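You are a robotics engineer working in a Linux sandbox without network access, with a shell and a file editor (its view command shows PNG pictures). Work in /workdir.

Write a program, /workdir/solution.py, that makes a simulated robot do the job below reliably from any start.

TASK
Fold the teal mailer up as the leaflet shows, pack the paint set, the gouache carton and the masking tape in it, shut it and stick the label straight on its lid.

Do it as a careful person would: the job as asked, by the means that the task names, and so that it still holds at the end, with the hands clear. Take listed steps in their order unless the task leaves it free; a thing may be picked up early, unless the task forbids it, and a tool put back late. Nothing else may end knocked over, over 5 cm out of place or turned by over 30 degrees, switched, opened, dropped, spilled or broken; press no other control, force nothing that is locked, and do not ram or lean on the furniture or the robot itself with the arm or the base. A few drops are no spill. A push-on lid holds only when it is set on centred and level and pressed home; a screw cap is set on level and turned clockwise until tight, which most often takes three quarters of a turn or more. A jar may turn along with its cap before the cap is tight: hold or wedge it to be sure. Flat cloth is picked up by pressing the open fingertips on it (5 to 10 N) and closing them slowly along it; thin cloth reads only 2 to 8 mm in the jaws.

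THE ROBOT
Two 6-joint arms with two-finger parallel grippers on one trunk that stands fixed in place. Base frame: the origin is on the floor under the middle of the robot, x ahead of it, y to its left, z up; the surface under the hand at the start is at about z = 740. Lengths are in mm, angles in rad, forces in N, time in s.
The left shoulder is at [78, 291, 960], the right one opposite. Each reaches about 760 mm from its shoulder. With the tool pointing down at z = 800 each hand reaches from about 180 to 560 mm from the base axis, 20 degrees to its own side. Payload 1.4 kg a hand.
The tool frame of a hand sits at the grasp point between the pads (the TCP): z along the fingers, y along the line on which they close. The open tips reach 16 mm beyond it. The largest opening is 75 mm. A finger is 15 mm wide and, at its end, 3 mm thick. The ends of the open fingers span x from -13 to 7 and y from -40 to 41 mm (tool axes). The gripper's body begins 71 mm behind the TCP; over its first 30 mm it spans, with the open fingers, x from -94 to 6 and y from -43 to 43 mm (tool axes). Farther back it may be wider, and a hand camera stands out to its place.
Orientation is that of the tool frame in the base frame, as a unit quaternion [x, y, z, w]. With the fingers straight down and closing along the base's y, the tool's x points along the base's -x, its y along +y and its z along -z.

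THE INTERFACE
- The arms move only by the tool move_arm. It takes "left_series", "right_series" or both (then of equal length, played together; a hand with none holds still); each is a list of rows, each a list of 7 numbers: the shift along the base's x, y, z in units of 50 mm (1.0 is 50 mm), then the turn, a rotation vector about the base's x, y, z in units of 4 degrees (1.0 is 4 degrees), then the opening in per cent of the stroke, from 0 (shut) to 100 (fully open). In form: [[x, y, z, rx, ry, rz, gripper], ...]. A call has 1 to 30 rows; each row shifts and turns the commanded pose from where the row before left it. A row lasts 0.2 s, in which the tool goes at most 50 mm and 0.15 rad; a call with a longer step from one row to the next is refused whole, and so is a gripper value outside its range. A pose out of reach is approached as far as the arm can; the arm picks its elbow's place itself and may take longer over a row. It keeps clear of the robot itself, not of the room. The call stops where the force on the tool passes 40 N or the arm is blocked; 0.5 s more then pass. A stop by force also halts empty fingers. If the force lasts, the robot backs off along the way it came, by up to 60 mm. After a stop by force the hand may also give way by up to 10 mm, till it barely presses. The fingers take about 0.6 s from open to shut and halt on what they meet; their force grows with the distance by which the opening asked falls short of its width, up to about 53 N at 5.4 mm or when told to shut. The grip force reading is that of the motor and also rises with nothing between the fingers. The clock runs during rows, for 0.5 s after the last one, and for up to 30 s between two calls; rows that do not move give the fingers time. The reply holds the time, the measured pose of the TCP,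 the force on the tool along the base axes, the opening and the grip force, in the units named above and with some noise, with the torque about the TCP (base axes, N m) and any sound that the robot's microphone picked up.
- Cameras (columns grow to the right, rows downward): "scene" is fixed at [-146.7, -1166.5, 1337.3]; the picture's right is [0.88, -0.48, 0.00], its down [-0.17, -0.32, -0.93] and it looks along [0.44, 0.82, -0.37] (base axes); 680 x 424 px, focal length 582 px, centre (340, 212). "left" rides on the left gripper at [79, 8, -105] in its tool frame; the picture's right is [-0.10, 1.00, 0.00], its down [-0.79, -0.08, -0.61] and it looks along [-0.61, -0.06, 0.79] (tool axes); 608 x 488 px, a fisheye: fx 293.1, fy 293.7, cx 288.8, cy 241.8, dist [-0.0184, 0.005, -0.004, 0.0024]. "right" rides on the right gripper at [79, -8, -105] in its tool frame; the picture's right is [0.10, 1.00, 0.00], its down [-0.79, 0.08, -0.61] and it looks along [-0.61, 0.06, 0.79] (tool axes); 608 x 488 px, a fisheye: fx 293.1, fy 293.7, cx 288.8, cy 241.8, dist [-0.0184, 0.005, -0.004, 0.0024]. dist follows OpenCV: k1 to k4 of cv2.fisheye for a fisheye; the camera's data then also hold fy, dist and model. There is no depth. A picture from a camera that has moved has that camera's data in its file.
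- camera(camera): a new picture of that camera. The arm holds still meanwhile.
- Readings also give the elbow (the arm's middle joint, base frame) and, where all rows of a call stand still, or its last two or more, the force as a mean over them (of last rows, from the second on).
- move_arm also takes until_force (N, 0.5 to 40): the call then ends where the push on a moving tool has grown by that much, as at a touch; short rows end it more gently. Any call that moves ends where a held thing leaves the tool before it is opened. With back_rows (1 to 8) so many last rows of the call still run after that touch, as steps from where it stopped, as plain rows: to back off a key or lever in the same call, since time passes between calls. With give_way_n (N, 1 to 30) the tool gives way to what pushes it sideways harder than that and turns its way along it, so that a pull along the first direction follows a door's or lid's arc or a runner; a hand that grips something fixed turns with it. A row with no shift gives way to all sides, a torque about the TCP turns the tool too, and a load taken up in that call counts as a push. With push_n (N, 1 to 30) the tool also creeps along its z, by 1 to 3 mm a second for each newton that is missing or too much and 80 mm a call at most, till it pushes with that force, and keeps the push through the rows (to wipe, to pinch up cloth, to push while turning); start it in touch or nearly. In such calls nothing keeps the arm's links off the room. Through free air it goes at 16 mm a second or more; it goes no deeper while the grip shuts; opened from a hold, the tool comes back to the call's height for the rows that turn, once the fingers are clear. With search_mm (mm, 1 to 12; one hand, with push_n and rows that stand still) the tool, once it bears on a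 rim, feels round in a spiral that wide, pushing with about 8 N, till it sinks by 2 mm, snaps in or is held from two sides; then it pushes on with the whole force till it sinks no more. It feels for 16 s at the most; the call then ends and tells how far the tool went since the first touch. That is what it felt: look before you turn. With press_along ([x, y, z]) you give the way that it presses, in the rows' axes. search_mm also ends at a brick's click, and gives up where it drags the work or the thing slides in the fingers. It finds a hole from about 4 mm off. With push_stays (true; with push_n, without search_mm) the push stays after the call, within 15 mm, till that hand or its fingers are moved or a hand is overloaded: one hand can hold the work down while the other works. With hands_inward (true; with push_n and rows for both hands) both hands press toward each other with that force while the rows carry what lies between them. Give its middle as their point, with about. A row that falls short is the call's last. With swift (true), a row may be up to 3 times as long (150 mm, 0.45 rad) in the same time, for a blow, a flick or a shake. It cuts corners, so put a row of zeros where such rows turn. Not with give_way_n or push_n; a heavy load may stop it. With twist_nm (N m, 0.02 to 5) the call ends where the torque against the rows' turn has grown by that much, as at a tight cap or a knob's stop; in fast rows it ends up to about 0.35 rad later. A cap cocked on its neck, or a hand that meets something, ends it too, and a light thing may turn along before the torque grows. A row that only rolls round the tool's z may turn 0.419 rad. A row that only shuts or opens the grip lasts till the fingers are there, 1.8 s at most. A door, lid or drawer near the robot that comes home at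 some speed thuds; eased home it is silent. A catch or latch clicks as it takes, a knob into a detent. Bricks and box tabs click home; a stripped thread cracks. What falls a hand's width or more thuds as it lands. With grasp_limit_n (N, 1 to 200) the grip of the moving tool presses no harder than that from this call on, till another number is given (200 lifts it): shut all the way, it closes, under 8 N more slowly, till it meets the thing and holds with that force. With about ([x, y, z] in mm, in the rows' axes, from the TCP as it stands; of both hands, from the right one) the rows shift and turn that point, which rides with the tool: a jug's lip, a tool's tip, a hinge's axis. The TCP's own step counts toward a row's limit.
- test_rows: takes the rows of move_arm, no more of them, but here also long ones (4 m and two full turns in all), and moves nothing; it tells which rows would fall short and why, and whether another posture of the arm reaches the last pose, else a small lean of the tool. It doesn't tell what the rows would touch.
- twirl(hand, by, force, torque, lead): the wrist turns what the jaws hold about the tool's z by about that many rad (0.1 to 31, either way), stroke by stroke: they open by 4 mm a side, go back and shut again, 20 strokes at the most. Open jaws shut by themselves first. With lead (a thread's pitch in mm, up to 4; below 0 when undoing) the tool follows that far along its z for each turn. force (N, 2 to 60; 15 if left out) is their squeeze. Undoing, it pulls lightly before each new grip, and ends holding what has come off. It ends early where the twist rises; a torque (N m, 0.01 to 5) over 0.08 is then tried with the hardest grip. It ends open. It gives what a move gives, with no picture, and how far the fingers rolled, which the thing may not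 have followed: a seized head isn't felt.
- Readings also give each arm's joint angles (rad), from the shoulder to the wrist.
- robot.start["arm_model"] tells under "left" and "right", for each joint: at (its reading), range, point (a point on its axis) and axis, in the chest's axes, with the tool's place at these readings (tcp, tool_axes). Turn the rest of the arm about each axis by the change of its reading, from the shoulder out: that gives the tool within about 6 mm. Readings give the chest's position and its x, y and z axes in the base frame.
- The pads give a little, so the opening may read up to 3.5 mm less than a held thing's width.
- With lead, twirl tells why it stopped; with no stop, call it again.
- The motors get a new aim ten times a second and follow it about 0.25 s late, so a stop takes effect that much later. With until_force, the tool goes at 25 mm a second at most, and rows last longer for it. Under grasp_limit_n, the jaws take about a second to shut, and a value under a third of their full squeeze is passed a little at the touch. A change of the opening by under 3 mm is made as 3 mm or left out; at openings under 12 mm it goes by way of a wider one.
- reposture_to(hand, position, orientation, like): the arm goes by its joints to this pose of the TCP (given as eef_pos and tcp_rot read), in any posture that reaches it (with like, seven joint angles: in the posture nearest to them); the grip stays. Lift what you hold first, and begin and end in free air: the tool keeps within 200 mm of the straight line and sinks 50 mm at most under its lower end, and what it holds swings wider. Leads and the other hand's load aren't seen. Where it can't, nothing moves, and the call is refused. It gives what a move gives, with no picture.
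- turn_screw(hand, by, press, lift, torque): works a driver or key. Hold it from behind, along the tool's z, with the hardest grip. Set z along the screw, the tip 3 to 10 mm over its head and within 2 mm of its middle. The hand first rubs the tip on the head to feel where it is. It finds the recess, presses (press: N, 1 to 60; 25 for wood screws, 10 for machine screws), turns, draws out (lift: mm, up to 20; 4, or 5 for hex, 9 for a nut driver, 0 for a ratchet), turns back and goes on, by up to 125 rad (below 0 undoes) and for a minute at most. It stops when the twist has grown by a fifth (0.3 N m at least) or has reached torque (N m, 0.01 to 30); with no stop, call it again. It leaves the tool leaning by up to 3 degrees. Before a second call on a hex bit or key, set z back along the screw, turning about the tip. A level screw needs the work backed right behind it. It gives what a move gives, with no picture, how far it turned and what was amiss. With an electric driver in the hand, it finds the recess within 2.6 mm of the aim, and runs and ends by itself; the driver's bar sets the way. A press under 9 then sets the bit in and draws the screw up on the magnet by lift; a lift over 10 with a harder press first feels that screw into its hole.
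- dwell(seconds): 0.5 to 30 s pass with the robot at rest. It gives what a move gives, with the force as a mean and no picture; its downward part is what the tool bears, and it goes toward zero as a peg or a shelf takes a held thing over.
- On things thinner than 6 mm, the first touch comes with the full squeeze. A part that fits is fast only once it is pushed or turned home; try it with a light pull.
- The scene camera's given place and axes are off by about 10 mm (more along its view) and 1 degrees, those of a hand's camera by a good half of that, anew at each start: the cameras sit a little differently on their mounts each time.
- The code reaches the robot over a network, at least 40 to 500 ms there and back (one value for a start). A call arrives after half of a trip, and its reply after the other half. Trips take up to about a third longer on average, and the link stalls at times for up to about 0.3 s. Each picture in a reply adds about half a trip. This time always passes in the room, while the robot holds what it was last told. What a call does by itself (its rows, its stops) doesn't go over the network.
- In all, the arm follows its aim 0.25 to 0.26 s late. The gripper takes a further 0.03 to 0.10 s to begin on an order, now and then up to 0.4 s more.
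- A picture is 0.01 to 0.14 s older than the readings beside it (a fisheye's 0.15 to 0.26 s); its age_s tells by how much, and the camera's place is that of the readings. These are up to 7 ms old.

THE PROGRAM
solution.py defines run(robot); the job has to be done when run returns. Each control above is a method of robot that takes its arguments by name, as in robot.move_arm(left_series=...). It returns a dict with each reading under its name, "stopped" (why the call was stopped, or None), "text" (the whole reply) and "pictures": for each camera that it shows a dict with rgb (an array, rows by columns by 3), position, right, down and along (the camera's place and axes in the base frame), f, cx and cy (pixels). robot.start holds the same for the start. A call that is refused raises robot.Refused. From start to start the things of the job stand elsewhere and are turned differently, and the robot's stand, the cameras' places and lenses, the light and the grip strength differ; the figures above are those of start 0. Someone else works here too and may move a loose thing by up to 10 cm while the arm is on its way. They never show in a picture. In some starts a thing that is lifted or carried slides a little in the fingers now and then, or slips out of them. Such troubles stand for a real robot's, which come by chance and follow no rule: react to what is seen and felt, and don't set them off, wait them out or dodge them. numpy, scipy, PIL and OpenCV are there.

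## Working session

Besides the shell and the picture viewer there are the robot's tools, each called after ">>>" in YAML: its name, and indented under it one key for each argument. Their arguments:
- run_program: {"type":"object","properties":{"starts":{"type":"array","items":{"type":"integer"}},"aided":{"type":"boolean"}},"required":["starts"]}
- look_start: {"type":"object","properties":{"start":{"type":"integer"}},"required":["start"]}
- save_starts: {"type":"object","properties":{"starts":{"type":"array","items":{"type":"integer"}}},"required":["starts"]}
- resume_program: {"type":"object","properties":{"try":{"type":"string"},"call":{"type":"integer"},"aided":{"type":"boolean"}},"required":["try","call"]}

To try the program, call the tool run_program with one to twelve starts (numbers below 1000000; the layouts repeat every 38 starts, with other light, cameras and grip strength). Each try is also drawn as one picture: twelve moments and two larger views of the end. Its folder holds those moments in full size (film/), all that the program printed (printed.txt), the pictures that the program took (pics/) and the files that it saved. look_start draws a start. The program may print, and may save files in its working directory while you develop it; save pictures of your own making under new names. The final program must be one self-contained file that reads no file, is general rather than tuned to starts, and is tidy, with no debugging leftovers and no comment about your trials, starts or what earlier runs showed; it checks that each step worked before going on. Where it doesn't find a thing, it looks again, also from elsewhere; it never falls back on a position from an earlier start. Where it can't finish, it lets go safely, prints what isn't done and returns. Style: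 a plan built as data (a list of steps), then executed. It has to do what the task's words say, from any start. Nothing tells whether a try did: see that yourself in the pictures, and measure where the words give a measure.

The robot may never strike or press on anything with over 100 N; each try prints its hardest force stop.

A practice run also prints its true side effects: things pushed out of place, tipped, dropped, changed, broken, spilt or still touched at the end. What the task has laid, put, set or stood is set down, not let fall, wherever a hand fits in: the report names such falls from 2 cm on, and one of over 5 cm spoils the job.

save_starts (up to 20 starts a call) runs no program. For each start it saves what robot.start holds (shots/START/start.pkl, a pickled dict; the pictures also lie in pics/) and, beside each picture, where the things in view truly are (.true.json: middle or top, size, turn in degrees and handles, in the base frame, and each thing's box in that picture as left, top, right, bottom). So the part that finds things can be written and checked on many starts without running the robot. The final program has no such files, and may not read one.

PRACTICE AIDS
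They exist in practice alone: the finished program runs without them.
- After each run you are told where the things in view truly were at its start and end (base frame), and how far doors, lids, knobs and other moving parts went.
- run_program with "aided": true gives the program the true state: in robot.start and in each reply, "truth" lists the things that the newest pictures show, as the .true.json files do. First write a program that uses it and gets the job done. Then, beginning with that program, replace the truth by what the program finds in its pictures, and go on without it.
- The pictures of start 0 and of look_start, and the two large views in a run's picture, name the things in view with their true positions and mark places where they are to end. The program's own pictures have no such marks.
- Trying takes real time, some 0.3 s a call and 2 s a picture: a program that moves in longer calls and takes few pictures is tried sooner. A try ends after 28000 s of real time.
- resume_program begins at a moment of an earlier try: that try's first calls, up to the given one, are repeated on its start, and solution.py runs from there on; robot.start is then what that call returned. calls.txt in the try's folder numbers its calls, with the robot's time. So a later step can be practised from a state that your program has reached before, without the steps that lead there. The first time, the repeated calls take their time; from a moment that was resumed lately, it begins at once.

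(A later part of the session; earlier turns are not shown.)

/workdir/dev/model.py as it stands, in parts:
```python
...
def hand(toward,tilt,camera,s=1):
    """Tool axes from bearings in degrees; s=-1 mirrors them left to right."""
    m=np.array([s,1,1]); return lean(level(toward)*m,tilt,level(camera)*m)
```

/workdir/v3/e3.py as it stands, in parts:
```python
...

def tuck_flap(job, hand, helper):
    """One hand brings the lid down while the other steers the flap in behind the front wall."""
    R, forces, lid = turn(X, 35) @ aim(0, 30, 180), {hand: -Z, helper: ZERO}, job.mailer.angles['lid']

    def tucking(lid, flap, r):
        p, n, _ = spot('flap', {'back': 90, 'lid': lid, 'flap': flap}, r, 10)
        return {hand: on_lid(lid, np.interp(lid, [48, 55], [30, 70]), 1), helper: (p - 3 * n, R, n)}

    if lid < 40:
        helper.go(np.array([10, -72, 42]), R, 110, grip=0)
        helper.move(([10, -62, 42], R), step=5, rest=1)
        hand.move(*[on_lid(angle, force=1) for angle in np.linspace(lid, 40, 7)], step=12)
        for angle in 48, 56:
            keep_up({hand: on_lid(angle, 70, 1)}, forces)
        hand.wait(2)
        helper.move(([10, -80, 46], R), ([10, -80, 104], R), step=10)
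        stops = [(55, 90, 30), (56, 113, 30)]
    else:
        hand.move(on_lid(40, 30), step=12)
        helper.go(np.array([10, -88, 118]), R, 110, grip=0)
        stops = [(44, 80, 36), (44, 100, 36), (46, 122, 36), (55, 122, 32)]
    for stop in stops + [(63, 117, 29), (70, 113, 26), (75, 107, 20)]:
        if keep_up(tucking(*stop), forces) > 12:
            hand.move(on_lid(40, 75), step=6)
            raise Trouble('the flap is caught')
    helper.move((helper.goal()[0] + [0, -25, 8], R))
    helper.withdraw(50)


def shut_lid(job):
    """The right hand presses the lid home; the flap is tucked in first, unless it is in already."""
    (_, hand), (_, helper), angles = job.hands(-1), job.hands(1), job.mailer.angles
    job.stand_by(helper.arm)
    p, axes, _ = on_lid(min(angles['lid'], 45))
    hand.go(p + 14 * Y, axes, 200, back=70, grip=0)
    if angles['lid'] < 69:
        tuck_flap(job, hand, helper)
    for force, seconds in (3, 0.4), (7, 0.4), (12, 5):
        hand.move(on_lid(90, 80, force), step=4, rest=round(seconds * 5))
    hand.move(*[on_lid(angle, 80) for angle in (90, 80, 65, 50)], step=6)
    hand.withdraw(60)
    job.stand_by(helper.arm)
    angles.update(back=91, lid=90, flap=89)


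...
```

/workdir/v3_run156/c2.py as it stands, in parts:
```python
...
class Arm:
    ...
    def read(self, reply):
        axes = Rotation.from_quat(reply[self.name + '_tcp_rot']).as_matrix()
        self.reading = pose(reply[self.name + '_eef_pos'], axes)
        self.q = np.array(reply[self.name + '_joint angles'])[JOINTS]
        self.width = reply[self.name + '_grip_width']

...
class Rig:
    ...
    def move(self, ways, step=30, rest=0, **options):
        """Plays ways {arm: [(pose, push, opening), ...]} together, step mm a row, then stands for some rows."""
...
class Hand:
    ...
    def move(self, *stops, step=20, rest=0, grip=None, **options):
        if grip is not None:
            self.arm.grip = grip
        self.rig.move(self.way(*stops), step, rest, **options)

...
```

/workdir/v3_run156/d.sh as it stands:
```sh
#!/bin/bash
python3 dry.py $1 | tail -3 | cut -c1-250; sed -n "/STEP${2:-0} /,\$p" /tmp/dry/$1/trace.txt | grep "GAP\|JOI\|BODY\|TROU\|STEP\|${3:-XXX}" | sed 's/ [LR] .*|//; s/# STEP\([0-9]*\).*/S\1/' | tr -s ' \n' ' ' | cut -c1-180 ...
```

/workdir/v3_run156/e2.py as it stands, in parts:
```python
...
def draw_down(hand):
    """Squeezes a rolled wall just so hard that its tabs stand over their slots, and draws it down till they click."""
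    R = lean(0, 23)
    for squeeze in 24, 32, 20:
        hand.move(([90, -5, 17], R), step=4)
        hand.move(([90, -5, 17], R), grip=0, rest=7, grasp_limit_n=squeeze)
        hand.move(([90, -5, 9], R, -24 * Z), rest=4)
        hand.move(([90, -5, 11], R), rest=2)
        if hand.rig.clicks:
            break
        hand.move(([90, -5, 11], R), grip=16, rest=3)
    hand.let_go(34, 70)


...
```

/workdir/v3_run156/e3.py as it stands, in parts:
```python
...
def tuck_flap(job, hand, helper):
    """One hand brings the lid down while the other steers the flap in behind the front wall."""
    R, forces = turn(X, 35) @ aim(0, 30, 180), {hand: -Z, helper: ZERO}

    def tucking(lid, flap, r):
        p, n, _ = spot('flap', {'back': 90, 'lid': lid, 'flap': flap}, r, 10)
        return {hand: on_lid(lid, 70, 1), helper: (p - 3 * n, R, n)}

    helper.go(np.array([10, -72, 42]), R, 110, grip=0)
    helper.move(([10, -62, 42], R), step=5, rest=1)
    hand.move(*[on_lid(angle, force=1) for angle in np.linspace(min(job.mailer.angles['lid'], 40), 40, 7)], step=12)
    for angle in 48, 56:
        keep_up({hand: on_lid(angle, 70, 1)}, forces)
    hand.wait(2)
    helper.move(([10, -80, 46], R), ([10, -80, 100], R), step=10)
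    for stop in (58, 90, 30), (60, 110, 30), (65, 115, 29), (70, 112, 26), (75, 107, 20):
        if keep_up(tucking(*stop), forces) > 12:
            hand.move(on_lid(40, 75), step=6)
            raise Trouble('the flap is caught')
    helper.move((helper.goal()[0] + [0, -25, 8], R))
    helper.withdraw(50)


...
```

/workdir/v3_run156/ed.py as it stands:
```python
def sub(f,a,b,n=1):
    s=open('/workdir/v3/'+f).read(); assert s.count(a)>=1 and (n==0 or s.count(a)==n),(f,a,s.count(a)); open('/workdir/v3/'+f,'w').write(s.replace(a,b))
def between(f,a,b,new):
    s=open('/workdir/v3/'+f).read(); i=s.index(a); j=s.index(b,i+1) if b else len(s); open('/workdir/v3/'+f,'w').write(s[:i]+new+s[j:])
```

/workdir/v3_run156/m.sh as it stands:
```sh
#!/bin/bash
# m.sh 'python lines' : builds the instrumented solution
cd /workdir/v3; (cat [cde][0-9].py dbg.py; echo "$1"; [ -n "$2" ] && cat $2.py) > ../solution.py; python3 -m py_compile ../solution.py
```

```bash
cd /workdir/runs; sed -E 's/ w0//g; s/,741,/,/; s/ [-0-9,]+,z75,t0//' 164_start1162/trace.txt | cut -c1-140 | head -52
```

```text
   # STEP24 shut the lid BEr=90 Wr=88 Tr=83 Ir=97 Or=90 ba=91 li=53 FEr=90 fl=71 fr=91 BEl=90 Wl=88 FEl=90 Ol=90 Tl=83 Il=96 @=(386,-49,-85,
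487 R 180,-50,201 e0,1,-0 | 
   # SEE -5,-0,0 fl=89/71
   # ACT 24 shut_lid
489 L -190,-24,204 e-1,3,2 | 
490 R 63,20,169 e-1,-1,0 | 
491 R 20,20,116 e0,-0,2 | 
492 R 20,40,84 e-0,-1,1 | 
493 L -6,-103,137 e-1,0,-2 | 
494 L 10,-88,119 e-0,-0,1 | 
495 L 12,-52,121 e2,0,2 R 21,38,79 e1,-1,-3 f0,0,-1 | 
496 L 12,-49,108 e2,-4,-0 f-0,0,-0 R 22,38,79 e2,-1,-2 f0,-0,-0 | li=57 fl=86 @=(388,-49,-84,0)
497 L 11,-45,109 e1,-1,0 f0,1,-1 R 20,40,82 e-0,0,0 f0,-0,-0 | @=(391,-48,-85,0)
498 L 10,-37,97 e-0,-3,-1 f0,1,-1 R 20,41,83 e-0,2,2 f0,-0,-0 | li=63 fl=90 @=(403,-46,-85,0)
499 L 10,-35,96 e-0,-1,-2 f0,2,-1 R 19,41,83 e-1,2,2 f-0,-0,-0 | ba=90 li=64 fl=91 @=(404,-46,-85,0)
500 L 9,-34,97 e-1,-0,-2 f-0,1,-0 R 20,41,84 e-0,3,3 f-0,-0,-1 | 
501 L 10,-35,97 e-0,-1,-2 f-0,1,0 R 19,40,84 e-1,2,3 f-0,-0,-1 | 
502 L 10,-36,91 e0,4,4 f-1,1,1 R 21,0,97 e1,-1,-4 f-0,-0,-2 | ba=91 li=67 @=(406,-47,-86,0)
503 L 7,-42,79 e-3,4,2 f-0,1,0 R 22,-3,92 e2,2,1 f-0,-0,-1 | li=71 fl=87
504 L 9,-49,68 e-1,-0,-0 f0,0,-0 R 21,-7,84 e1,2,1 f-0,-0,-1 | li=76 fl=86
505 L 11,-52,66 e1,1,1 f0,1,-0 R 19,-9,78 e-1,2,1 f-1,-1,-2 | Wr=89 li=80 fl=79 Wl=89 @=(405,-47,-86,0)
506 L 9,-78,75 e-1,-1,2 | 
507 L -14,-103,108 e1,-0,-0 | 
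508 R 20,-8,72 e-0,16,13 f-0,-0,-3 | li=86 fl=54
509 R 20,-8,71 e0,16,13 f0,-0,-7 | fl=52
510 R 20,-8,72 e0,15,13 f-0,-0,-12 | fl=45
511 R 21,-0,113 e1,2,2 | Wr=88 li=57 fl=69 Wl=88
512 R 58,-1,160 e1,1,1 | li=54
513 L -187,-25,202 e2,2,0 | 
514 R 181,-45,201 e-1,-1,-0 | 
   # SEE -5,4,-0 fl=89/69
   ## FAILED shut the lid
   ## END 515 t1055 BEr=90 Wr=88 Tr=83 Ir=97 Or=90 ba=91 li=54 FEr=90 fl=69 fr=91 BEl=90 Wl=88 FEl=90 Ol=90 Tl=83 Il=96 @=(405,-47,-86,0) pa
```

```bash
cd /workdir/v3; cat > /tmp/e.py <<'E'
from ed import *
old=open('/workdir/v3_run156/e3.py').read()
t=old[old.index('def tuck_flap'):old.index('def shut_lid')]
t=t.replace("(58, 90, 30), (60, 110, 30), (65, 115, 29), (70, 112, 26)","(55, 90, 30), (56, 113, 30), (63, 117, 29), (70, 113, 26)").replace("[10, -80, 100]","[10, -80, 102]")
between('e3.py','def tuck_flap','def shut_lid',t)
sub('e2.py','''    for squeeze in 24, 32, 20:''','''    for squeeze in 24, 32, 20, 24:''')
sub('e2.py','''        hand.move(([90, -5, 9], R, -24 * Z), rest=4)
''','''        hand.move(([90, -5, 9], R, -Z * (24 if hand.arm.width < 15 else 12)), rest=4)
''')
sub('e2.py','''    """Squeezes a rolled wall just so hard that its tabs stand over their slots, and draws it down till they click."""''','''    """Squeezes a rolled wall just so hard that its tabs stand over their slots, and draws it down till they click.

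    While the wall still gapes it is pushed gently, for it may give all at once.
    """''')
E
PYTHONPATH=. python /tmp/e.py; diff e3.py ../v3_run156/e3.py | grep -c '^[<>]'; ./m.sh 'GIVE_UP=3'; ./d.sh 22 24
```

```text
26
0@0 1@0 2@13x2 3@37x2 4@67 6@100 7@135 8@148 9@167 10@186 12@252 14@284 15@296 16@319 17@342 18@369 19@388x2 20@402 22@417 24@432x3 FAILED shut the lid
END 477 t982  
 S24 
```

>>> run_program:
  starts: [760,761,762,763,764,765,766,767,768,769,770,772]
  aided: true

```text
start 760: the program ran to its end; ended at 1265 s after 597 calls; force stops 0; side effects: none; picture: runs/165_start760/film.png
truly, at the start (base frame, mm): teal mailer middle [474.0, -78.0, 741.0], turned -129.0 degrees; paint set middle [401.0, 197.0, 750.0], turned 83.0 degrees; teal mailer inside top [477.0, -80.0, 743.0], turned -129.0 degrees; gouache carton middle [494.0, 246.0, 751.0], turned 84.0 degrees; masking tape middle [643.0, 205.0, 749.0], turned 25.0 degrees; label middle [513.0, -452.0, 815.0], turned -80.0 degrees; teal mailer right wall top middle [379.0, -196.0, 741.0], turned to 0.0 degrees (shut 90.0, open 0.0); teal mailer right outer wall middle [399.0, -172.0, 741.0], turned to -0.0 degrees (shut 90.0, open 0.0); teal mailer right inner wall middle [360.0, -220.0, 741.0], turned to 0.0 degrees (shut 90.0, open 0.0); teal mailer right front ear middle [338.0, -115.0, 741.0], turned to -0.0 degrees (shut 90.0, open 0.0); teal mailer right back ear middle [467.0, -219.0, 741.0], turned to 0.0 degrees (shut 90.0, open 0.0); teal mailer front wall middle [409.0, -25.0, 741.0], turned to 0.0 degrees (shut 90.0, open 0.0); teal mailer back wall middle [540.0, -130.0, 741.0], turned to -0.0 degrees (shut 90.0, open 0.0); teal mailer right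 lid wing middle [541.0, -262.0, 741.0], turned to 0.0 degrees (shut 90.0, open 0.0); teal mailer lid middle [604.0, -182.0, 741.0], turned to -0.0 degrees (shut 90.0, open 0.0); teal mailer left front ear middle [482.0, 64.0, 741.0], turned to -0.0 degrees (shut 90.0, open 0.0)
truly, at the end (base frame, mm): label middle [380.0, -11.0, 797.0], turned -90.0 degrees; teal mailer right wall top middle [384.0, -100.0, 797.0], turned to 80.8 degrees (shut 90.0, open 0.0); teal mailer left wall top middle [379.0, 81.0, 797.0], turned to 82.2 degrees (shut 90.0, open 0.0); teal mailer right outer wall middle [384.0, -103.0, 769.0], turned to 89.6 degrees (shut 90.0, open 0.0); teal mailer right inner wall middle [384.0, -96.0, 771.0], turned to 98.4 degrees (shut 90.0, open 0.0); teal mailer left outer wall middle [379.0, 84.0, 769.0], turned to 89.5 degrees (shut 90.0, open 0.0); teal mailer left inner wall middle [379.0, 77.0, 770.0], turned to 97.0 degrees (shut 90.0, open 0.0); teal mailer left lid wing middle [379.0, 73.0, 774.0], turned to 88.9 degrees (shut 90.0, open 0.0); label feeder middle [562.0, -443.0, 777.0], turned -80.0 degrees; teal mailer front wall middle [325.0, -11.0, 769.0], turned to 89.4 degrees (shut 90.0, open 0.0); teal mailer tuck flap middle [328.0, -11.0, 768.0], turned to 88.3 degrees (shut 90.0, open 0.0); teal mailer lid middle [382.0, -10.0, 794.0], turned to 91.3 degrees (shut 90.0, open 0.0); teal mailer back wall middle [437.0, -8.0, 769.0], turned to 91.1 degrees (shut 90.0, open 0.0)
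truly, parts that move: teal mailer right wall top turns from 90 (shut) to 0 (open) degrees: 0 at the start, -0.3 to 99.2 on the way, 80.8 at the end; teal mailer right outer wall turns from 90 (shut) to 0 (open) degrees: -0 at the start, -1.3 to 90.5 on the way, 89.6 at the end; teal mailer right inner wall turns from 90 (shut) to 0 (open) degrees: 0 at the start, -0.1 to 109.7 on the way, 98.4 at the end; teal mailer right front ear turns from 90 (shut) to 0 (open) degrees: -0 at the start, -77.2 to 172 on the way, 89.5 at the end; teal mailer right back ear turns from 90 (shut) to 0 (open) degrees: 0 at the start, -7.3 to 158.5 on the way, 89.5 at the end; teal mailer front wall turns from 90 (shut) to 0 (open) degrees: 0 at the start, 0 to 160.7 on the way, 89.4 at the end; teal mailer back wall turns from 90 (shut) to 0 (open) degrees: -0 at the start, -0 to 138.3 on the way, 91.1 at the end; teal mailer right lid wing turns from 90 (shut) to 0 (open) degrees: 0 at the start, 0 to 155.8 on the way, 88.9 at the end
0@0 1@41 set the goods out of the way: stopped in row 1 (left hand): the held thing left the tool; the commanded pose is now the measured one
2@54x4 3@105x3 raise the front wall: the pad slid off the edge
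4@148x2 6@204 7@241 8@254 9@273 10@292 12@345 14@377 15@389 16@412 17@435 18@462 20@481 22@496 24@511 25@553 END 597 t1265 Tr=81 Or=90 Ir=98 FEr=90 BEr=90 fr=89 ba=91 Wr=89 li=91 FEl=90 Ol=90 Tl=82 Il=97 BEl=90 Wl=89 fl=88 @=(382,-10,741,-88,0) paint=-31,-8,0,z13,t0 gouac=-4,40,0,z14,t0 maski=40,-8,18,z12,t0 label=1,-2,-2,z57,t2

start 761: the program ran to its end; ended at 1273 s after 576 calls; force stops 0; side effects: none; picture: runs/165_start761/film.png
truly, at the start (base frame, mm): teal mailer middle [467.0, -61.0, 741.0], turned 150.0 degrees; paint set middle [565.0, 399.0, 750.0], turned 26.0 degrees; teal mailer inside top [465.0, -64.0, 743.0], turned 150.0 degrees; gouache carton middle [301.0, 252.0, 751.0], turned -70.0 degrees; masking tape middle [496.0, 263.0, 749.0], turned -9.0 degrees; label middle [580.0, -297.0, 815.0], turned -111.0 degrees; teal mailer right lid wing middle [295.0, -156.0, 741.0], turned to 0.0 degrees (shut 90.0, open 0.0); teal mailer right back ear middle [326.0, -76.0, 741.0], turned to 0.0 degrees (shut 90.0, open 0.0); teal mailer right front ear middle [408.0, 68.0, 741.0], turned to -0.0 degrees (shut 90.0, open 0.0); teal mailer right inner wall middle [308.0, 29.0, 741.0], turned to 0.0 degrees (shut 90.0, open 0.0); teal mailer lid middle [385.0, -206.0, 741.0], turned to -0.0 degrees (shut 90.0, open 0.0); teal mailer back wall middle [425.0, -134.0, 741.0], turned to -0.0 degrees (shut 90.0, open 0.0); teal mailer right wall top middle [335.0, 14.0, 741.0], turned to 0.0 degrees (shut 90.0, open 0.0); teal mailer right outer wall middle [361.0, -1.0, 741.0], turned to -0.0 degrees (shut 90.0, open 0.0); teal mailer tuck flap middle [346.0, -274.0, 741.0], turned to -0.0 degrees (shut 90.0, open 0.0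); teal mailer front wall middle [508.0, 12.0, 741.0], turned to 0.0 degrees (shut 90.0, open 0.0)
truly, at the end (base frame, mm): label middle [392.0, 1.0, 796.0], turned -84.0 degrees; teal mailer left wall top middle [383.0, 89.0, 797.0], turned to 81.1 degrees (shut 90.0, open 0.0); teal mailer right wall top middle [401.0, -90.0, 797.0], turned to 82.7 degrees (shut 90.0, open 0.0); teal mailer left outer wall middle [382.0, 92.0, 769.0], turned to 89.6 degrees (shut 90.0, open 0.0); teal mailer left inner wall middle [383.0, 85.0, 771.0], turned to 98.1 degrees (shut 90.0, open 0.0); teal mailer left lid wing middle [383.0, 81.0, 774.0], turned to 88.9 degrees (shut 90.0, open 0.0); teal mailer right outer wall middle [401.0, -94.0, 769.0], turned to 89.5 degrees (shut 90.0, open 0.0); teal mailer right inner wall middle [400.0, -87.0, 770.0], turned to 96.5 degrees (shut 90.0, open 0.0); teal mailer front wall middle [335.0, -6.0, 769.0], turned to 89.3 degrees (shut 90.0, open 0.0); teal mailer tuck flap middle [338.0, -6.0, 768.0], turned to 88.6 degrees (shut 90.0, open 0.0); teal mailer lid middle [392.0, -1.0, 794.0], turned to 91.2 degrees (shut 90.0, open 0.0); label feeder middle [626.0, -314.0, 777.0], turned -111.0 degrees; sienna watercolour pan middle [393.0, -658.0, 752.0], turned -91.0 degrees; teal mailer back wall middle [447.0, 5.0, 769.0], turned to 91.1 degrees (shut 90.0, open 0.0); lime watercolour pan middle [457.0, -657.0, 752.0], turned -84.0 degrees; rose watercolour pan middle [393.0, -704.0, 752.0], turned -90.0 degrees
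truly, parts that move: teal mailer right lid wing turns from 90 (shut) to 0 (open) degrees: 0 at the start, 0 to 157.5 on the way, 88.9 at the end; teal mailer right back ear turns from 90 (shut) to 0 (open) degrees: 0 at the start, -5.9 to 162.2 on the way, 89.5 at the end; teal mailer right front ear turns from 90 (shut) to 0 (open) degrees: -0 at the start, -78.5 to 172 on the way, 89.5 at the end; teal mailer right inner wall turns from 90 (shut) to 0 (open) degrees: 0 at the start, -0.1 to 109.1 on the way, 96.5 at the end; teal mailer lid turns from 90 (shut) to 0 (open) degrees: -0 at the start, -63.7 to 91.3 on the way, 91.2 at the end; teal mailer back wall turns from 90 (shut) to 0 (open) degrees: -0 at the start, -0.1 to 137.5 on the way, 91.1 at the end; teal mailer right wall top turns from 90 (shut) to 0 (open) degrees: 0 at the start, -0.2 to 98.9 on the way, 82.7 at the end; teal mailer right outer wall turns from 90 (shut) to 0 (open) degrees: -0 at the start, -1.2 to 90.5 on the way, 89.5 at the end
0@0 1@41 2@54x2 3@78x3 raise the front wall: the pad slid off the edge
4@126x2 6@185 7@222 8@235 9@254 10@273 12@324 14@356 15@368 16@391 17@414 18@442 20@461 22@476 24@491 25@528 END 576 t1273 Wr=89 BEr=90 FEr=90 Ir=96 li=91 ba=91 Tr=83 Or=90 fl=89 fr=89 Wl=89 BEl=90 Ol=90 FEl=90 Tl=81 Il=98 @=(392,-1,741,-84,0) paint=-38,-8,-1,z13,t0 gouac=-4,40,0,z14,t0 maski=36,-10,15,z12,t0 label=-2,0,0,z56,t2

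start 762: the program ran to its end; ended at 1301 s after 575 calls; force stops 0; side effects: none; picture: runs/165_start762/film.png
truly, at the start (base frame, mm): teal mailer middle [349.0, 40.0, 741.0], turned -108.0 degrees; paint set middle [457.0, 430.0, 750.0], turned -48.0 degrees; teal mailer inside top [353.0, 39.0, 743.0], turned -108.0 degrees; gouache carton middle [337.0, 362.0, 751.0], turned -165.0 degrees; masking tape middle [513.0, 333.0, 749.0], turned 30.0 degrees; label middle [456.0, -281.0, 815.0], turned -65.0 degrees; teal mailer right front ear middle [235.0, -43.0, 741.0], turned to -0.0 degrees (shut 90.0, open 0.0); teal mailer front wall middle [270.0, 66.0, 741.0], turned to 0.0 degrees (shut 90.0, open 0.0); teal mailer right outer wall middle [312.0, -75.0, 741.0], turned to -0.0 degrees (shut 90.0, open 0.0); teal mailer right wall top middle [302.0, -104.0, 741.0], turned to 0.0 degrees (shut 90.0, open 0.0); teal mailer right inner wall middle [293.0, -133.0, 741.0], turned to 0.0 degrees (shut 90.0, open 0.0); teal mailer right back ear middle [392.0, -95.0, 741.0], turned to 0.0 degrees (shut 90.0, open 0.0); teal mailer back wall middle [429.0, 14.0, 741.0], turned to -0.0 degrees (shut 90.0, open 0.0); teal mailer left front ear middle [306.0, 175.0, 741.0], turned to -0.0 degrees (shut 90.0, open 0.0); teal mailer left outer wall middle [387.0, 155.0, 741.0], turned to -0.0 degrees (shut 90.0, open 0.0); teal mailer left inner wall middle [406.0, 213.0, 741.0], turned to 0.0 degrees (shut 90.0, open 0.0)
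truly, at the end (base frame, mm): label middle [398.0, 6.0, 796.0], turned -89.0 degrees; label feeder middle [502.0, -260.0, 777.0], turned -65.0 degrees; teal mailer left wall top middle [397.0, 99.0, 797.0], turned to 84.0 degrees (shut 90.0, open 0.0); teal mailer right wall top middle [403.0, -81.0, 797.0], turned to 81.5 degrees (shut 90.0, open 0.0); sienna watercolour pan middle [343.0, -558.0, 752.0], turned -91.0 degrees; teal mailer left outer wall middle [397.0, 102.0, 769.0], turned to 89.5 degrees (shut 90.0, open 0.0); teal mailer left inner wall middle [397.0, 95.0, 770.0], turned to 95.2 degrees (shut 90.0, open 0.0); teal mailer left lid wing middle [397.0, 91.0, 774.0], turned to 88.9 degrees (shut 90.0, open 0.0); teal mailer right outer wall middle [403.0, -85.0, 769.0], turned to 89.6 degrees (shut 90.0, open 0.0); teal mailer right inner wall middle [403.0, -78.0, 770.0], turned to 97.6 degrees (shut 90.0, open 0.0); lime watercolour pan middle [407.0, -557.0, 752.0], turned -84.0 degrees; rose watercolour pan middle [343.0, -603.0, 752.0], turned -90.0 degrees; grey watercolour pan middle [407.0, -605.0, 752.0], turned -93.0 degrees; teal mailer front wall middle [343.0, 7.0, 769.0], turned to 89.3 degrees (shut 90.0, open 0.0); teal mailer tuck flap middle [346.0, 7.0, 768.0], turned to 88.6 degrees (shut 90.0, open 0.0); small pan tray middle [375.0, -627.0, 745.0], turned -90.0 degrees
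truly, parts that move: teal mailer right front ear turns from 90 (shut) to 0 (open) degrees: -0 at the start, -78.7 to 172 on the way, 89.5 at the end; teal mailer front wall turns from 90 (shut) to 0 (open) degrees: 0 at the start, 0 to 161.1 on the way, 89.3 at the end; teal mailer right outer wall turns from 90 (shut) to 0 (open) degrees: -0 at the start, -1.1 to 90.5 on the way, 89.6 at the end; teal mailer right wall top turns from 90 (shut) to 0 (open) degrees: 0 at the start, -0.3 to 98.9 on the way, 81.5 at the end; teal mailer right inner wall turns from 90 (shut) to 0 (open) degrees: 0 at the start, -0.1 to 109.8 on the way, 97.6 at the end; teal mailer right back ear turns from 90 (shut) to 0 (open) degrees: 0 at the start, -7.2 to 159 on the way, 89.5 at the end; teal mailer back wall turns from 90 (shut) to 0 (open) degrees: -0 at the start, -0 to 138.2 on the way, 91.2 at the end; teal mailer left front ear turns from 90 (shut) to 0 (open) degrees: -0 at the start, -78.7 to 172 on the way, 89.5 at the end
0@0 1@41 set the goods out of the way: the jaws shut to 0 mm on the masking tape
2@54x3 3@92x2 raise the front wall: the pad slid off the edge
4@122x2 6@179 7@216 8@229 9@248 10@267 12@323 14@358 15@370 16@393 17@416 18@443 20@462 22@477 24@492 25@531 END 575 t1301 FEr=90 fr=89 Or=90 Tr=82 Ir=98 BEr=90 ba=91 FEl=90 Ol=90 Il=95 Tl=84 BEl=90 li=91 Wl=89 Wr=89 fl=89 @=(400,9,741,-88,0) paint=-29,-11,-1,z13,t0 gouac=-1,40,0,z14,t0 maski=41,-10,45,z12,t0 label=3,-2,-1,z56,t2

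start 763: the program ran to its end; ended at 1206 s after 577 calls; force stops 0; side effects: none; picture: runs/165_start763/film.png
truly, at the start (base frame, mm): teal mailer middle [418.0, -197.0, 741.0], turned -114.0 degrees; paint set middle [330.0, 216.0, 750.0], turned -89.0 degrees; teal mailer inside top [422.0, -199.0, 743.0], turned -114.0 degrees; gouache carton middle [460.0, 110.0, 751.0], turned 21.0 degrees; masking tape middle [255.0, -8.0, 749.0], turned 12.0 degrees; label middle [401.0, -458.0, 815.0], turned -108.0 degrees; teal mailer right outer wall middle [370.0, -308.0, 741.0], turned to -0.0 degrees (shut 90.0, open 0.0); teal mailer right wall top middle [358.0, -337.0, 741.0], turned to 0.0 degrees (shut 90.0, open 0.0); teal mailer right front ear middle [297.0, -270.0, 741.0], turned to -0.0 degrees (shut 90.0, open 0.0); teal mailer right inner wall middle [345.0, -364.0, 741.0], turned to 0.0 degrees (shut 90.0, open 0.0); teal mailer right back ear middle [448.0, -336.0, 741.0], turned to 0.0 degrees (shut 90.0, open 0.0); teal mailer front wall middle [341.0, -164.0, 741.0], turned to 0.0 degrees (shut 90.0, open 0.0); teal mailer back wall middle [495.0, -231.0, 741.0], turned to -0.0 degrees (shut 90.0, open 0.0); teal mailer left front ear middle [388.0, -59.0, 741.0], turned to -0.0 degrees (shut 90.0, open 0.0); label feeder middle [449.0, -473.0, 777.0], turned -108.0 degrees; teal mailer right lid wing middle [531.0, -358.0, 741.0], turned to 0.0 degrees (shut 90.0, open 0.0)
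truly, at the end (base frame, mm): label middle [406.0, 6.0, 796.0], turned -83.0 degrees; label feeder middle [449.0, -473.0, 777.0], turned -107.0 degrees; teal mailer left wall top middle [393.0, 93.0, 797.0], turned to 81.7 degrees (shut 90.0, open 0.0); teal mailer left outer wall middle [393.0, 96.0, 769.0], turned to 89.5 degrees (shut 90.0, open 0.0); teal mailer left inner wall middle [394.0, 89.0, 770.0], turned to 97.5 degrees (shut 90.0, open 0.0); teal mailer left lid wing middle [395.0, 85.0, 774.0], turned to 88.9 degrees (shut 90.0, open 0.0); teal mailer right wall top middle [417.0, -86.0, 797.0], turned to 81.3 degrees (shut 90.0, open 0.0); teal mailer right outer wall middle [417.0, -89.0, 769.0], turned to 89.6 degrees (shut 90.0, open 0.0); teal mailer right inner wall middle [416.0, -82.0, 771.0], turned to 97.9 degrees (shut 90.0, open 0.0); teal mailer lid middle [406.0, 4.0, 794.0], turned to 91.2 degrees (shut 90.0, open 0.0); teal mailer front wall middle [349.0, -4.0, 769.0], turned to 89.3 degrees (shut 90.0, open 0.0); teal mailer tuck flap middle [352.0, -3.0, 768.0], turned to 88.4 degrees (shut 90.0, open 0.0); teal mailer back wall middle [461.0, 11.0, 769.0], turned to 91.2 degrees (shut 90.0, open 0.0)
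truly, parts that move: teal mailer right outer wall turns from 90 (shut) to 0 (open) degrees: -0 at the start, -0.3 to 90.5 on the way, 89.6 at the end; teal mailer right wall top turns from 90 (shut) to 0 (open) degrees: 0 at the start, 0 to 98.9 on the way, 81.3 at the end; teal mailer right front ear turns from 90 (shut) to 0 (open) degrees: -0 at the start, -77.6 to 172 on the way, 89.5 at the end; teal mailer right inner wall turns from 90 (shut) to 0 (open) degrees: 0 at the start, 0 to 109.3 on the way, 97.9 at the end; teal mailer right back ear turns from 90 (shut) to 0 (open) degrees: 0 at the start, -3.6 to 157.6 on the way, 89.5 at the end; teal mailer front wall turns from 90 (shut) to 0 (open) degrees: 0 at the start, 0 to 160.9 on the way, 89.3 at the end; teal mailer back wall turns from 90 (shut) to 0 (open) degrees: -0 at the start, -0 to 136.4 on the way, 91.2 at the end; teal mailer left front ear turns from 90 (shut) to 0 (open) degrees: -0 at the start, -77.6 to 172 on the way, 89.5 at the end
0@0 1@41 2@54x3 3@90x2 raise the front wall: the pad slid off the edge
4@122x2 6@179 7@216 8@229 9@248 10@267 12@319 14@361 15@373 16@396 17@419 18@447 20@466 22@481 24@496 25@531 END 577 t1206 Or=90 Tr=81 FEr=90 Ir=98 BEr=90 fr=89 ba=91 FEl=90 Wr=89 Il=98 Tl=82 Ol=90 BEl=90 Wl=89 li=91 fl=88 @=(405,3,741,-83,0) paint=-33,-10,-1,z13,t0 gouac=-5,40,1,z14,t0 maski=36,-11,-72,z12,t0 label=-3,1,0,z56,t2

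start 764: the program ran to its end; ended at 1251 s after 594 calls; force stops 0; side effects: none; picture: runs/165_start764/film.png
truly, at the start (base frame, mm): teal mailer middle [316.0, 39.0, 741.0], turned -114.0 degrees; paint set middle [234.0, 280.0, 750.0], turned -54.0 degrees; teal mailer inside top [319.0, 38.0, 743.0], turned -114.0 degrees; gouache carton middle [511.0, 151.0, 751.0], turned 42.0 degrees; masking tape middle [352.0, 375.0, 749.0], turned -5.0 degrees; label middle [452.0, -267.0, 815.0], turned -125.0 degrees; teal mailer right outer wall middle [267.0, -71.0, 741.0], turned to -0.0 degrees (shut 90.0, open 0.0); teal mailer right wall top middle [254.0, -100.0, 741.0], turned to 0.0 degrees (shut 90.0, open 0.0); teal mailer right front ear middle [194.0, -32.0, 741.0], turned to -0.0 degrees (shut 90.0, open 0.0); teal mailer right back ear middle [345.0, -99.0, 741.0], turned to 0.0 degrees (shut 90.0, open 0.0); teal mailer front wall middle [239.0, 73.0, 741.0], turned to 0.0 degrees (shut 90.0, open 0.0); teal mailer right inner wall middle [242.0, -127.0, 741.0], turned to 0.0 degrees (shut 90.0, open 0.0); teal mailer back wall middle [393.0, 5.0, 741.0], turned to -0.0 degrees (shut 90.0, open 0.0); teal mailer right lid wing middle [428.0, -122.0, 741.0], turned to 0.0 degrees (shut 90.0, open 0.0); teal mailer left front ear middle [286.0, 178.0, 741.0], turned to -0.0 degrees (shut 90.0, open 0.0); teal mailer lid middle [468.0, -28.0, 741.0], turned to -0.0 degrees (shut 90.0, open 0.0)
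truly, at the end (base frame, mm): label middle [377.0, -16.0, 796.0], turned -88.0 degrees; label feeder middle [493.0, -296.0, 777.0], turned -125.0 degrees; teal mailer right wall top middle [382.0, -105.0, 797.0], turned to 81.8 degrees (shut 90.0, open 0.0); teal mailer right outer wall middle [382.0, -108.0, 769.0], turned to 89.5 degrees (shut 90.0, open 0.0); teal mailer right inner wall middle [382.0, -101.0, 770.0], turned to 97.3 degrees (shut 90.0, open 0.0); teal mailer right lid wing middle [381.0, -97.0, 774.0], turned to 88.9 degrees (shut 90.0, open 0.0); teal mailer left wall top middle [374.0, 75.0, 797.0], turned to 83.4 degrees (shut 90.0, open 0.0); teal mailer left outer wall middle [373.0, 78.0, 769.0], turned to 89.5 degrees (shut 90.0, open 0.0); teal mailer left inner wall middle [374.0, 71.0, 770.0], turned to 95.8 degrees (shut 90.0, open 0.0); teal mailer left lid wing middle [374.0, 67.0, 774.0], turned to 88.9 degrees (shut 90.0, open 0.0); teal mailer front wall middle [321.0, -18.0, 769.0], turned to 89.2 degrees (shut 90.0, open 0.0); teal mailer tuck flap middle [324.0, -17.0, 768.0], turned to 88.4 degrees (shut 90.0, open 0.0); teal mailer lid middle [378.0, -15.0, 794.0], turned to 91.2 degrees (shut 90.0, open 0.0); sienna watercolour pan middle [293.0, -658.0, 752.0], turned -91.0 degrees; lime watercolour pan middle [357.0, -657.0, 752.0], turned -84.0 degrees; mailer leaflet middle [676.0, 300.0, 873.0], turned -89.0 degrees
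truly, parts that move: teal mailer right outer wall turns from 90 (shut) to 0 (open) degrees: -0 at the start, -0.2 to 90.5 on the way, 89.5 at the end; teal mailer right wall top turns from 90 (shut) to 0 (open) degrees: 0 at the start, 0 to 99.1 on the way, 81.8 at the end; teal mailer right front ear turns from 90 (shut) to 0 (open) degrees: -0 at the start, -76.2 to 172 on the way, 89.5 at the end; teal mailer right back ear turns from 90 (shut) to 0 (open) degrees: 0 at the start, -8.4 to 158.2 on the way, 89.5 at the end; teal mailer front wall turns from 90 (shut) to 0 (open) degrees: 0 at the start, 0 to 160.4 on the way, 89.2 at the end; teal mailer right inner wall turns from 90 (shut) to 0 (open) degrees: 0 at the start, 0 to 102.6 on the way, 97.3 at the end; teal mailer back wall turns from 90 (shut) to 0 (open) degrees: -0 at the start, -0 to 138.8 on the way, 91.2 at the end; teal mailer right lid wing turns from 90 (shut) to 0 (open) degrees: 0 at the start, 0 to 159.4 on the way, 88.9 at the end
0@0 1@41 2@54x3 3@90x2 4@122 6@157 7@194 8@207 9@226 10@245 12@287 14@324 15@336 16@359 17@382 18@410 20@429 22@444 shut the lid: the flap is caught
24@459x2 25@547 END 594 t1251 Or=90 Tr=82 FEr=90 BEr=90 fr=89 Ir=97 ba=91 Wr=89 FEl=90 li=91 Il=96 Tl=83 Ol=90 BEl=90 Wl=89 fl=88 @=(378,-15,741,-87,0) paint=-27,-10,0,z13,t0 gouac=2,40,0,z14,t0 maski=44,-7,-8,z12,t0 label=1,-1,-1,z56,t2

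start 765: the program ran to its end; ended at 1257 s after 568 calls; force stops 0; side effects: none; picture: runs/165_start765/film.png
truly, at the start (base frame, mm): teal mailer middle [331.0, -57.0, 741.0], turned -113.0 degrees; paint set middle [353.0, 215.0, 750.0], turned -117.0 degrees; teal mailer inside top [334.0, -59.0, 743.0], turned -113.0 degrees; gouache carton middle [457.0, 405.0, 751.0], turned -126.0 degrees; masking tape middle [464.0, 259.0, 749.0], turned 6.0 degrees; label middle [485.0, -357.0, 815.0], turned -74.0 degrees; teal mailer left front ear middle [299.0, 81.0, 741.0], turned to -0.0 degrees (shut 90.0, open 0.0); teal mailer left inner wall middle [402.0, 110.0, 741.0], turned to 0.0 degrees (shut 90.0, open 0.0); teal mailer left wall top middle [390.0, 82.0, 741.0], turned to 0.0 degrees (shut 90.0, open 0.0); teal mailer left outer wall middle [378.0, 54.0, 741.0], turned to -0.0 degrees (shut 90.0, open 0.0); teal mailer front wall middle [254.0, -25.0, 741.0], turned to 0.0 degrees (shut 90.0, open 0.0); teal mailer right front ear middle [210.0, -130.0, 741.0], turned to -0.0 degrees (shut 90.0, open 0.0); teal mailer right outer wall middle [283.0, -169.0, 741.0], turned to -0.0 degrees (shut 90.0, open 0.0); teal mailer right wall top middle [271.0, -197.0, 741.0], turned to 0.0 degrees (shut 90.0, open 0.0); teal mailer right inner wall middle [259.0, -225.0, 741.0], turned to 0.0 degrees (shut 90.0, open 0.0); teal mailer back wall middle [408.0, -90.0, 741.0], turned to -0.0 degrees (shut 90.0, open 0.0)
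truly, at the end (base frame, mm): label middle [384.0, -8.0, 796.0], turned -86.0 degrees; teal mailer right wall top middle [392.0, -98.0, 797.0], turned to 81.1 degrees (shut 90.0, open 0.0); teal mailer left wall top middle [379.0, 82.0, 797.0], turned to 83.7 degrees (shut 90.0, open 0.0); teal mailer right outer wall middle [393.0, -102.0, 769.0], turned to 89.6 degrees (shut 90.0, open 0.0); label feeder middle [533.0, -343.0, 777.0], turned -74.0 degrees; teal mailer left outer wall middle [379.0, 85.0, 769.0], turned to 89.5 degrees (shut 90.0, open 0.0); teal mailer right inner wall middle [392.0, -94.0, 771.0], turned to 98.0 degrees (shut 90.0, open 0.0); teal mailer left inner wall middle [380.0, 78.0, 770.0], turned to 95.5 degrees (shut 90.0, open 0.0); teal mailer left lid wing middle [380.0, 74.0, 774.0], turned to 88.9 degrees (shut 90.0, open 0.0); sienna watercolour pan middle [343.0, -608.0, 752.0], turned -91.0 degrees; lime watercolour pan middle [407.0, -607.0, 752.0], turned -84.0 degrees; teal mailer front wall middle [329.0, -12.0, 769.0], turned to 89.3 degrees (shut 90.0, open 0.0); teal mailer tuck flap middle [332.0, -12.0, 768.0], turned to 88.6 degrees (shut 90.0, open 0.0); teal mailer lid middle [386.0, -8.0, 794.0], turned to 91.2 degrees (shut 90.0, open 0.0); rose watercolour pan middle [343.0, -653.0, 752.0], turned -90.0 degrees; grey watercolour pan middle [407.0, -655.0, 752.0], turned -93.0 degrees
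truly, parts that move: teal mailer left front ear turns from 90 (shut) to 0 (open) degrees: -0 at the start, -77.3 to 172 on the way, 89.5 at the end; teal mailer left inner wall turns from 90 (shut) to 0 (open) degrees: 0 at the start, 0 to 108.5 on the way, 95.5 at the end; teal mailer left wall top turns from 90 (shut) to 0 (open) degrees: 0 at the start, -0.2 to 99.1 on the way, 83.7 at the end; teal mailer left outer wall turns from 90 (shut) to 0 (open) degrees: -0 at the start, -1.3 to 90.5 on the way, 89.5 at the end; teal mailer front wall turns from 90 (shut) to 0 (open) degrees: 0 at the start, 0 to 160.7 on the way, 89.3 at the end; teal mailer right front ear turns from 90 (shut) to 0 (open) degrees: -0 at the start, -77.3 to 172 on the way, 89.5 at the end; teal mailer right outer wall turns from 90 (shut) to 0 (open) degrees: -0 at the start, -1.5 to 90.5 on the way, 89.6 at the end; teal mailer right wall top turns from 90 (shut) to 0 (open) degrees: 0 at the start, -0.6 to 98.9 on the way, 81.1 at the end
0@0 1@41 set the goods out of the way: stopped in row 2 (left hand): the held thing left the tool; the commanded pose is now the measured one
2@54x3 3@96x2 4@130 6@165 7@204 8@217 9@236 10@255 12@312 14@347 15@359 16@382 17@405 18@433 20@452 22@467 24@482 25@524 END 568 t1256 FEl=90 Il=96 Tl=84 Ol=90 fr=89 FEr=90 Or=90 Tr=81 Ir=98 ba=91 BEr=90 Wr=89 BEl=90 li=91 Wl=89 fl=89 @=(386,-8,741,-86,0) paint=-31,-10,0,z13,t0 gouac=-0,40,0,z14,t0 maski=43,-10,-18,z12,t0 label=-0,-2,0,z56,t2

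start 766: the program ran to its end; ended at 1280 s after 615 calls; force stops 0; side effects: none; picture: runs/165_start766/film.png
truly, at the start (base frame, mm): teal mailer middle [464.0, -103.0, 741.0], turned -171.0 degrees; paint set middle [593.0, 133.0, 750.0], turned 83.0 degrees; teal mailer inside top [464.0, -107.0, 743.0], turned -171.0 degrees; gouache carton middle [442.0, 157.0, 751.0], turned -153.0 degrees; masking tape middle [561.0, 318.0, 749.0], turned -164.0 degrees; label middle [486.0, -447.0, 815.0], turned -98.0 degrees; teal mailer right front ear middle [338.0, -39.0, 741.0], turned to -0.0 degrees (shut 90.0, open 0.0); label feeder middle [536.0, -454.0, 777.0], turned -98.0 degrees; teal mailer front wall middle [451.0, -20.0, 741.0], turned to 0.0 degrees (shut 90.0, open 0.0); sienna watercolour pan middle [393.0, -758.0, 752.0], turned -91.0 degrees; teal mailer right lid wing middle [389.0, -284.0, 741.0], turned to 0.0 degrees (shut 90.0, open 0.0); teal mailer tuck flap middle [502.0, -345.0, 741.0], turned to -0.0 degrees (shut 90.0, open 0.0); teal mailer right outer wall middle [344.0, -122.0, 741.0], turned to -0.0 degrees (shut 90.0, open 0.0); lime watercolour pan middle [457.0, -757.0, 752.0], turned -84.0 degrees; teal mailer right wall top middle [314.0, -126.0, 741.0], turned to 0.0 degrees (shut 90.0, open 0.0); teal mailer right inner wall middle [284.0, -131.0, 741.0], turned to 0.0 degrees (shut 90.0, open 0.0)
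truly, at the end (base frame, mm): label middle [390.0, 3.0, 796.0], turned -84.0 degrees; teal mailer right wall top middle [397.0, -88.0, 797.0], turned to 80.6 degrees (shut 90.0, open 0.0); teal mailer left wall top middle [380.0, 91.0, 797.0], turned to 81.9 degrees (shut 90.0, open 0.0); teal mailer right outer wall middle [397.0, -92.0, 769.0], turned to 89.6 degrees (shut 90.0, open 0.0); teal mailer right inner wall middle [396.0, -85.0, 771.0], turned to 98.6 degrees (shut 90.0, open 0.0); teal mailer left outer wall middle [379.0, 95.0, 769.0], turned to 89.5 degrees (shut 90.0, open 0.0); teal mailer left inner wall middle [380.0, 87.0, 770.0], turned to 97.3 degrees (shut 90.0, open 0.0); teal mailer left lid wing middle [380.0, 83.0, 774.0], turned to 88.9 degrees (shut 90.0, open 0.0); label feeder middle [536.0, -454.0, 777.0], turned -98.0 degrees; teal mailer front wall middle [332.0, -4.0, 769.0], turned to 89.3 degrees (shut 90.0, open 0.0); teal mailer tuck flap middle [335.0, -4.0, 768.0], turned to 88.3 degrees (shut 90.0, open 0.0); teal mailer lid middle [389.0, 1.0, 794.0], turned to 91.2 degrees (shut 90.0, open 0.0); teal mailer back wall middle [444.0, 7.0, 769.0], turned to 91.2 degrees (shut 90.0, open 0.0)
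truly, parts that move: teal mailer right front ear turns from 90 (shut) to 0 (open) degrees: -0 at the start, -76.7 to 172 on the way, 89.5 at the end; teal mailer front wall turns from 90 (shut) to 0 (open) degrees: 0 at the start, 0 to 160.6 on the way, 89.3 at the end; teal mailer right lid wing turns from 90 (shut) to 0 (open) degrees: 0 at the start, 0 to 158 on the way, 88.9 at the end; teal mailer tuck flap turns from 90 (shut) to 0 (open) degrees: -0 at the start, -1.4 to 147.1 on the way, 88.3 at the end; teal mailer right outer wall turns from 90 (shut) to 0 (open) degrees: -0 at the start, -1.4 to 90.5 on the way, 89.6 at the end; teal mailer right wall top turns from 90 (shut) to 0 (open) degrees: 0 at the start, -0.3 to 98.6 on the way, 80.6 at the end; teal mailer right inner wall turns from 90 (shut) to 0 (open) degrees: 0 at the start, -0.1 to 110 on the way, 98.6 at the end; teal mailer right back ear turns from 90 (shut) to 0 (open) degrees: 0 at the start, -3.1 to 159.8 on the way, 89.5 at the end
0@0 1@41 2@54x2 3@78x4 4@133 6@168 7@205 8@218 9@237 10@256 12@308 13@356 14@366 15@378 16@401 17@424 18@452 pack the paint set: stopped in row 8 (left hand): the held thing left the tool; the commanded pose is now the measured one
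20@471x2 22@507 24@522 25@567 END 615 t1280 FEr=90 fr=89 Wr=89 fl=88 Or=90 Tr=81 Ir=99 BEr=90 li=91 ba=91 FEl=90 Ol=90 BEl=90 Tl=82 Il=97 Wl=89 @=(388,1,741,-85,0) paint=-33,-9,1,z13,t0 gouac=-2,40,1,z14,t0 maski=40,-9,17,z12,t0 label=-2,2,1,z56,t2

start 767: the program ran to its end; ended at 1066 s after 523 calls; force stops 0; side effects: none; picture: runs/165_start767/film.png
truly, at the start (base frame, mm): teal mailer middle [384.0, -132.0, 741.0], turned -3.0 degrees; paint set middle [526.0, 389.0, 750.0], turned 35.0 degrees; teal mailer inside top [384.0, -128.0, 743.0], turned -3.0 degrees; gouache carton middle [268.0, 199.0, 751.0], turned -84.0 degrees; masking tape middle [342.0, 341.0, 749.0], turned -139.0 degrees; label middle [330.0, -360.0, 815.0], turned -68.0 degrees; teal mailer tuck flap middle [399.0, 113.0, 741.0], turned to -0.0 degrees (shut 90.0, open 0.0); teal mailer left outer wall middle [263.0, -124.0, 741.0], turned to -0.0 degrees (shut 90.0, open 0.0); teal mailer left back ear middle [274.0, -42.0, 741.0], turned to 0.0 degrees (shut 90.0, open 0.0); teal mailer left wall top middle [232.0, -122.0, 741.0], turned to -0.0 degrees (shut 90.0, open 0.0); teal mailer left inner wall middle [202.0, -120.0, 741.0], turned to -0.0 degrees (shut 90.0, open 0.0); teal mailer left lid wing middle [292.0, 42.0, 741.0], turned to 0.0 degrees (shut 90.0, open 0.0); teal mailer lid middle [394.0, 35.0, 741.0], turned to -0.0 degrees (shut 90.0, open 0.0); teal mailer left front ear middle [264.0, -207.0, 741.0], turned to -0.0 degrees (shut 90.0, open 0.0); teal mailer back wall middle [389.0, -48.0, 741.0], turned to -0.0 degrees (shut 90.0, open 0.0); teal mailer front wall middle [379.0, -215.0, 741.0], turned to 0.0 degrees (shut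 90.0, open 0.0)
truly, at the end (base frame, mm): label middle [381.0, -13.0, 796.0], turned -89.0 degrees; label feeder middle [376.0, -341.0, 777.0], turned -68.0 degrees; teal mailer right wall top middle [386.0, -103.0, 797.0], turned to 81.2 degrees (shut 90.0, open 0.0); teal mailer right outer wall middle [386.0, -106.0, 769.0], turned to 89.6 degrees (shut 90.0, open 0.0); teal mailer left wall top middle [380.0, 77.0, 797.0], turned to 81.5 degrees (shut 90.0, open 0.0); teal mailer right inner wall middle [385.0, -99.0, 771.0], turned to 97.9 degrees (shut 90.0, open 0.0); teal mailer right lid wing middle [386.0, -95.0, 774.0], turned to 88.9 degrees (shut 90.0, open 0.0); teal mailer left outer wall middle [380.0, 81.0, 769.0], turned to 89.6 degrees (shut 90.0, open 0.0); teal mailer left inner wall middle [381.0, 74.0, 770.0], turned to 97.6 degrees (shut 90.0, open 0.0); teal mailer left lid wing middle [381.0, 70.0, 774.0], turned to 88.9 degrees (shut 90.0, open 0.0); teal mailer front wall middle [326.0, -14.0, 769.0], turned to 89.3 degrees (shut 90.0, open 0.0); teal mailer tuck flap middle [329.0, -14.0, 768.0], turned to 88.3 degrees (shut 90.0, open 0.0); teal mailer lid middle [383.0, -13.0, 794.0], turned to 91.3 degrees (shut 90.0, open 0.0); sienna watercolour pan middle [343.0, -658.0, 752.0], turned -91.0 degrees; lime watercolour pan middle [407.0, -657.0, 752.0], turned -84.0 degrees; rose watercolour pan middle [343.0, -704.0, 752.0], turned -90.0 degrees
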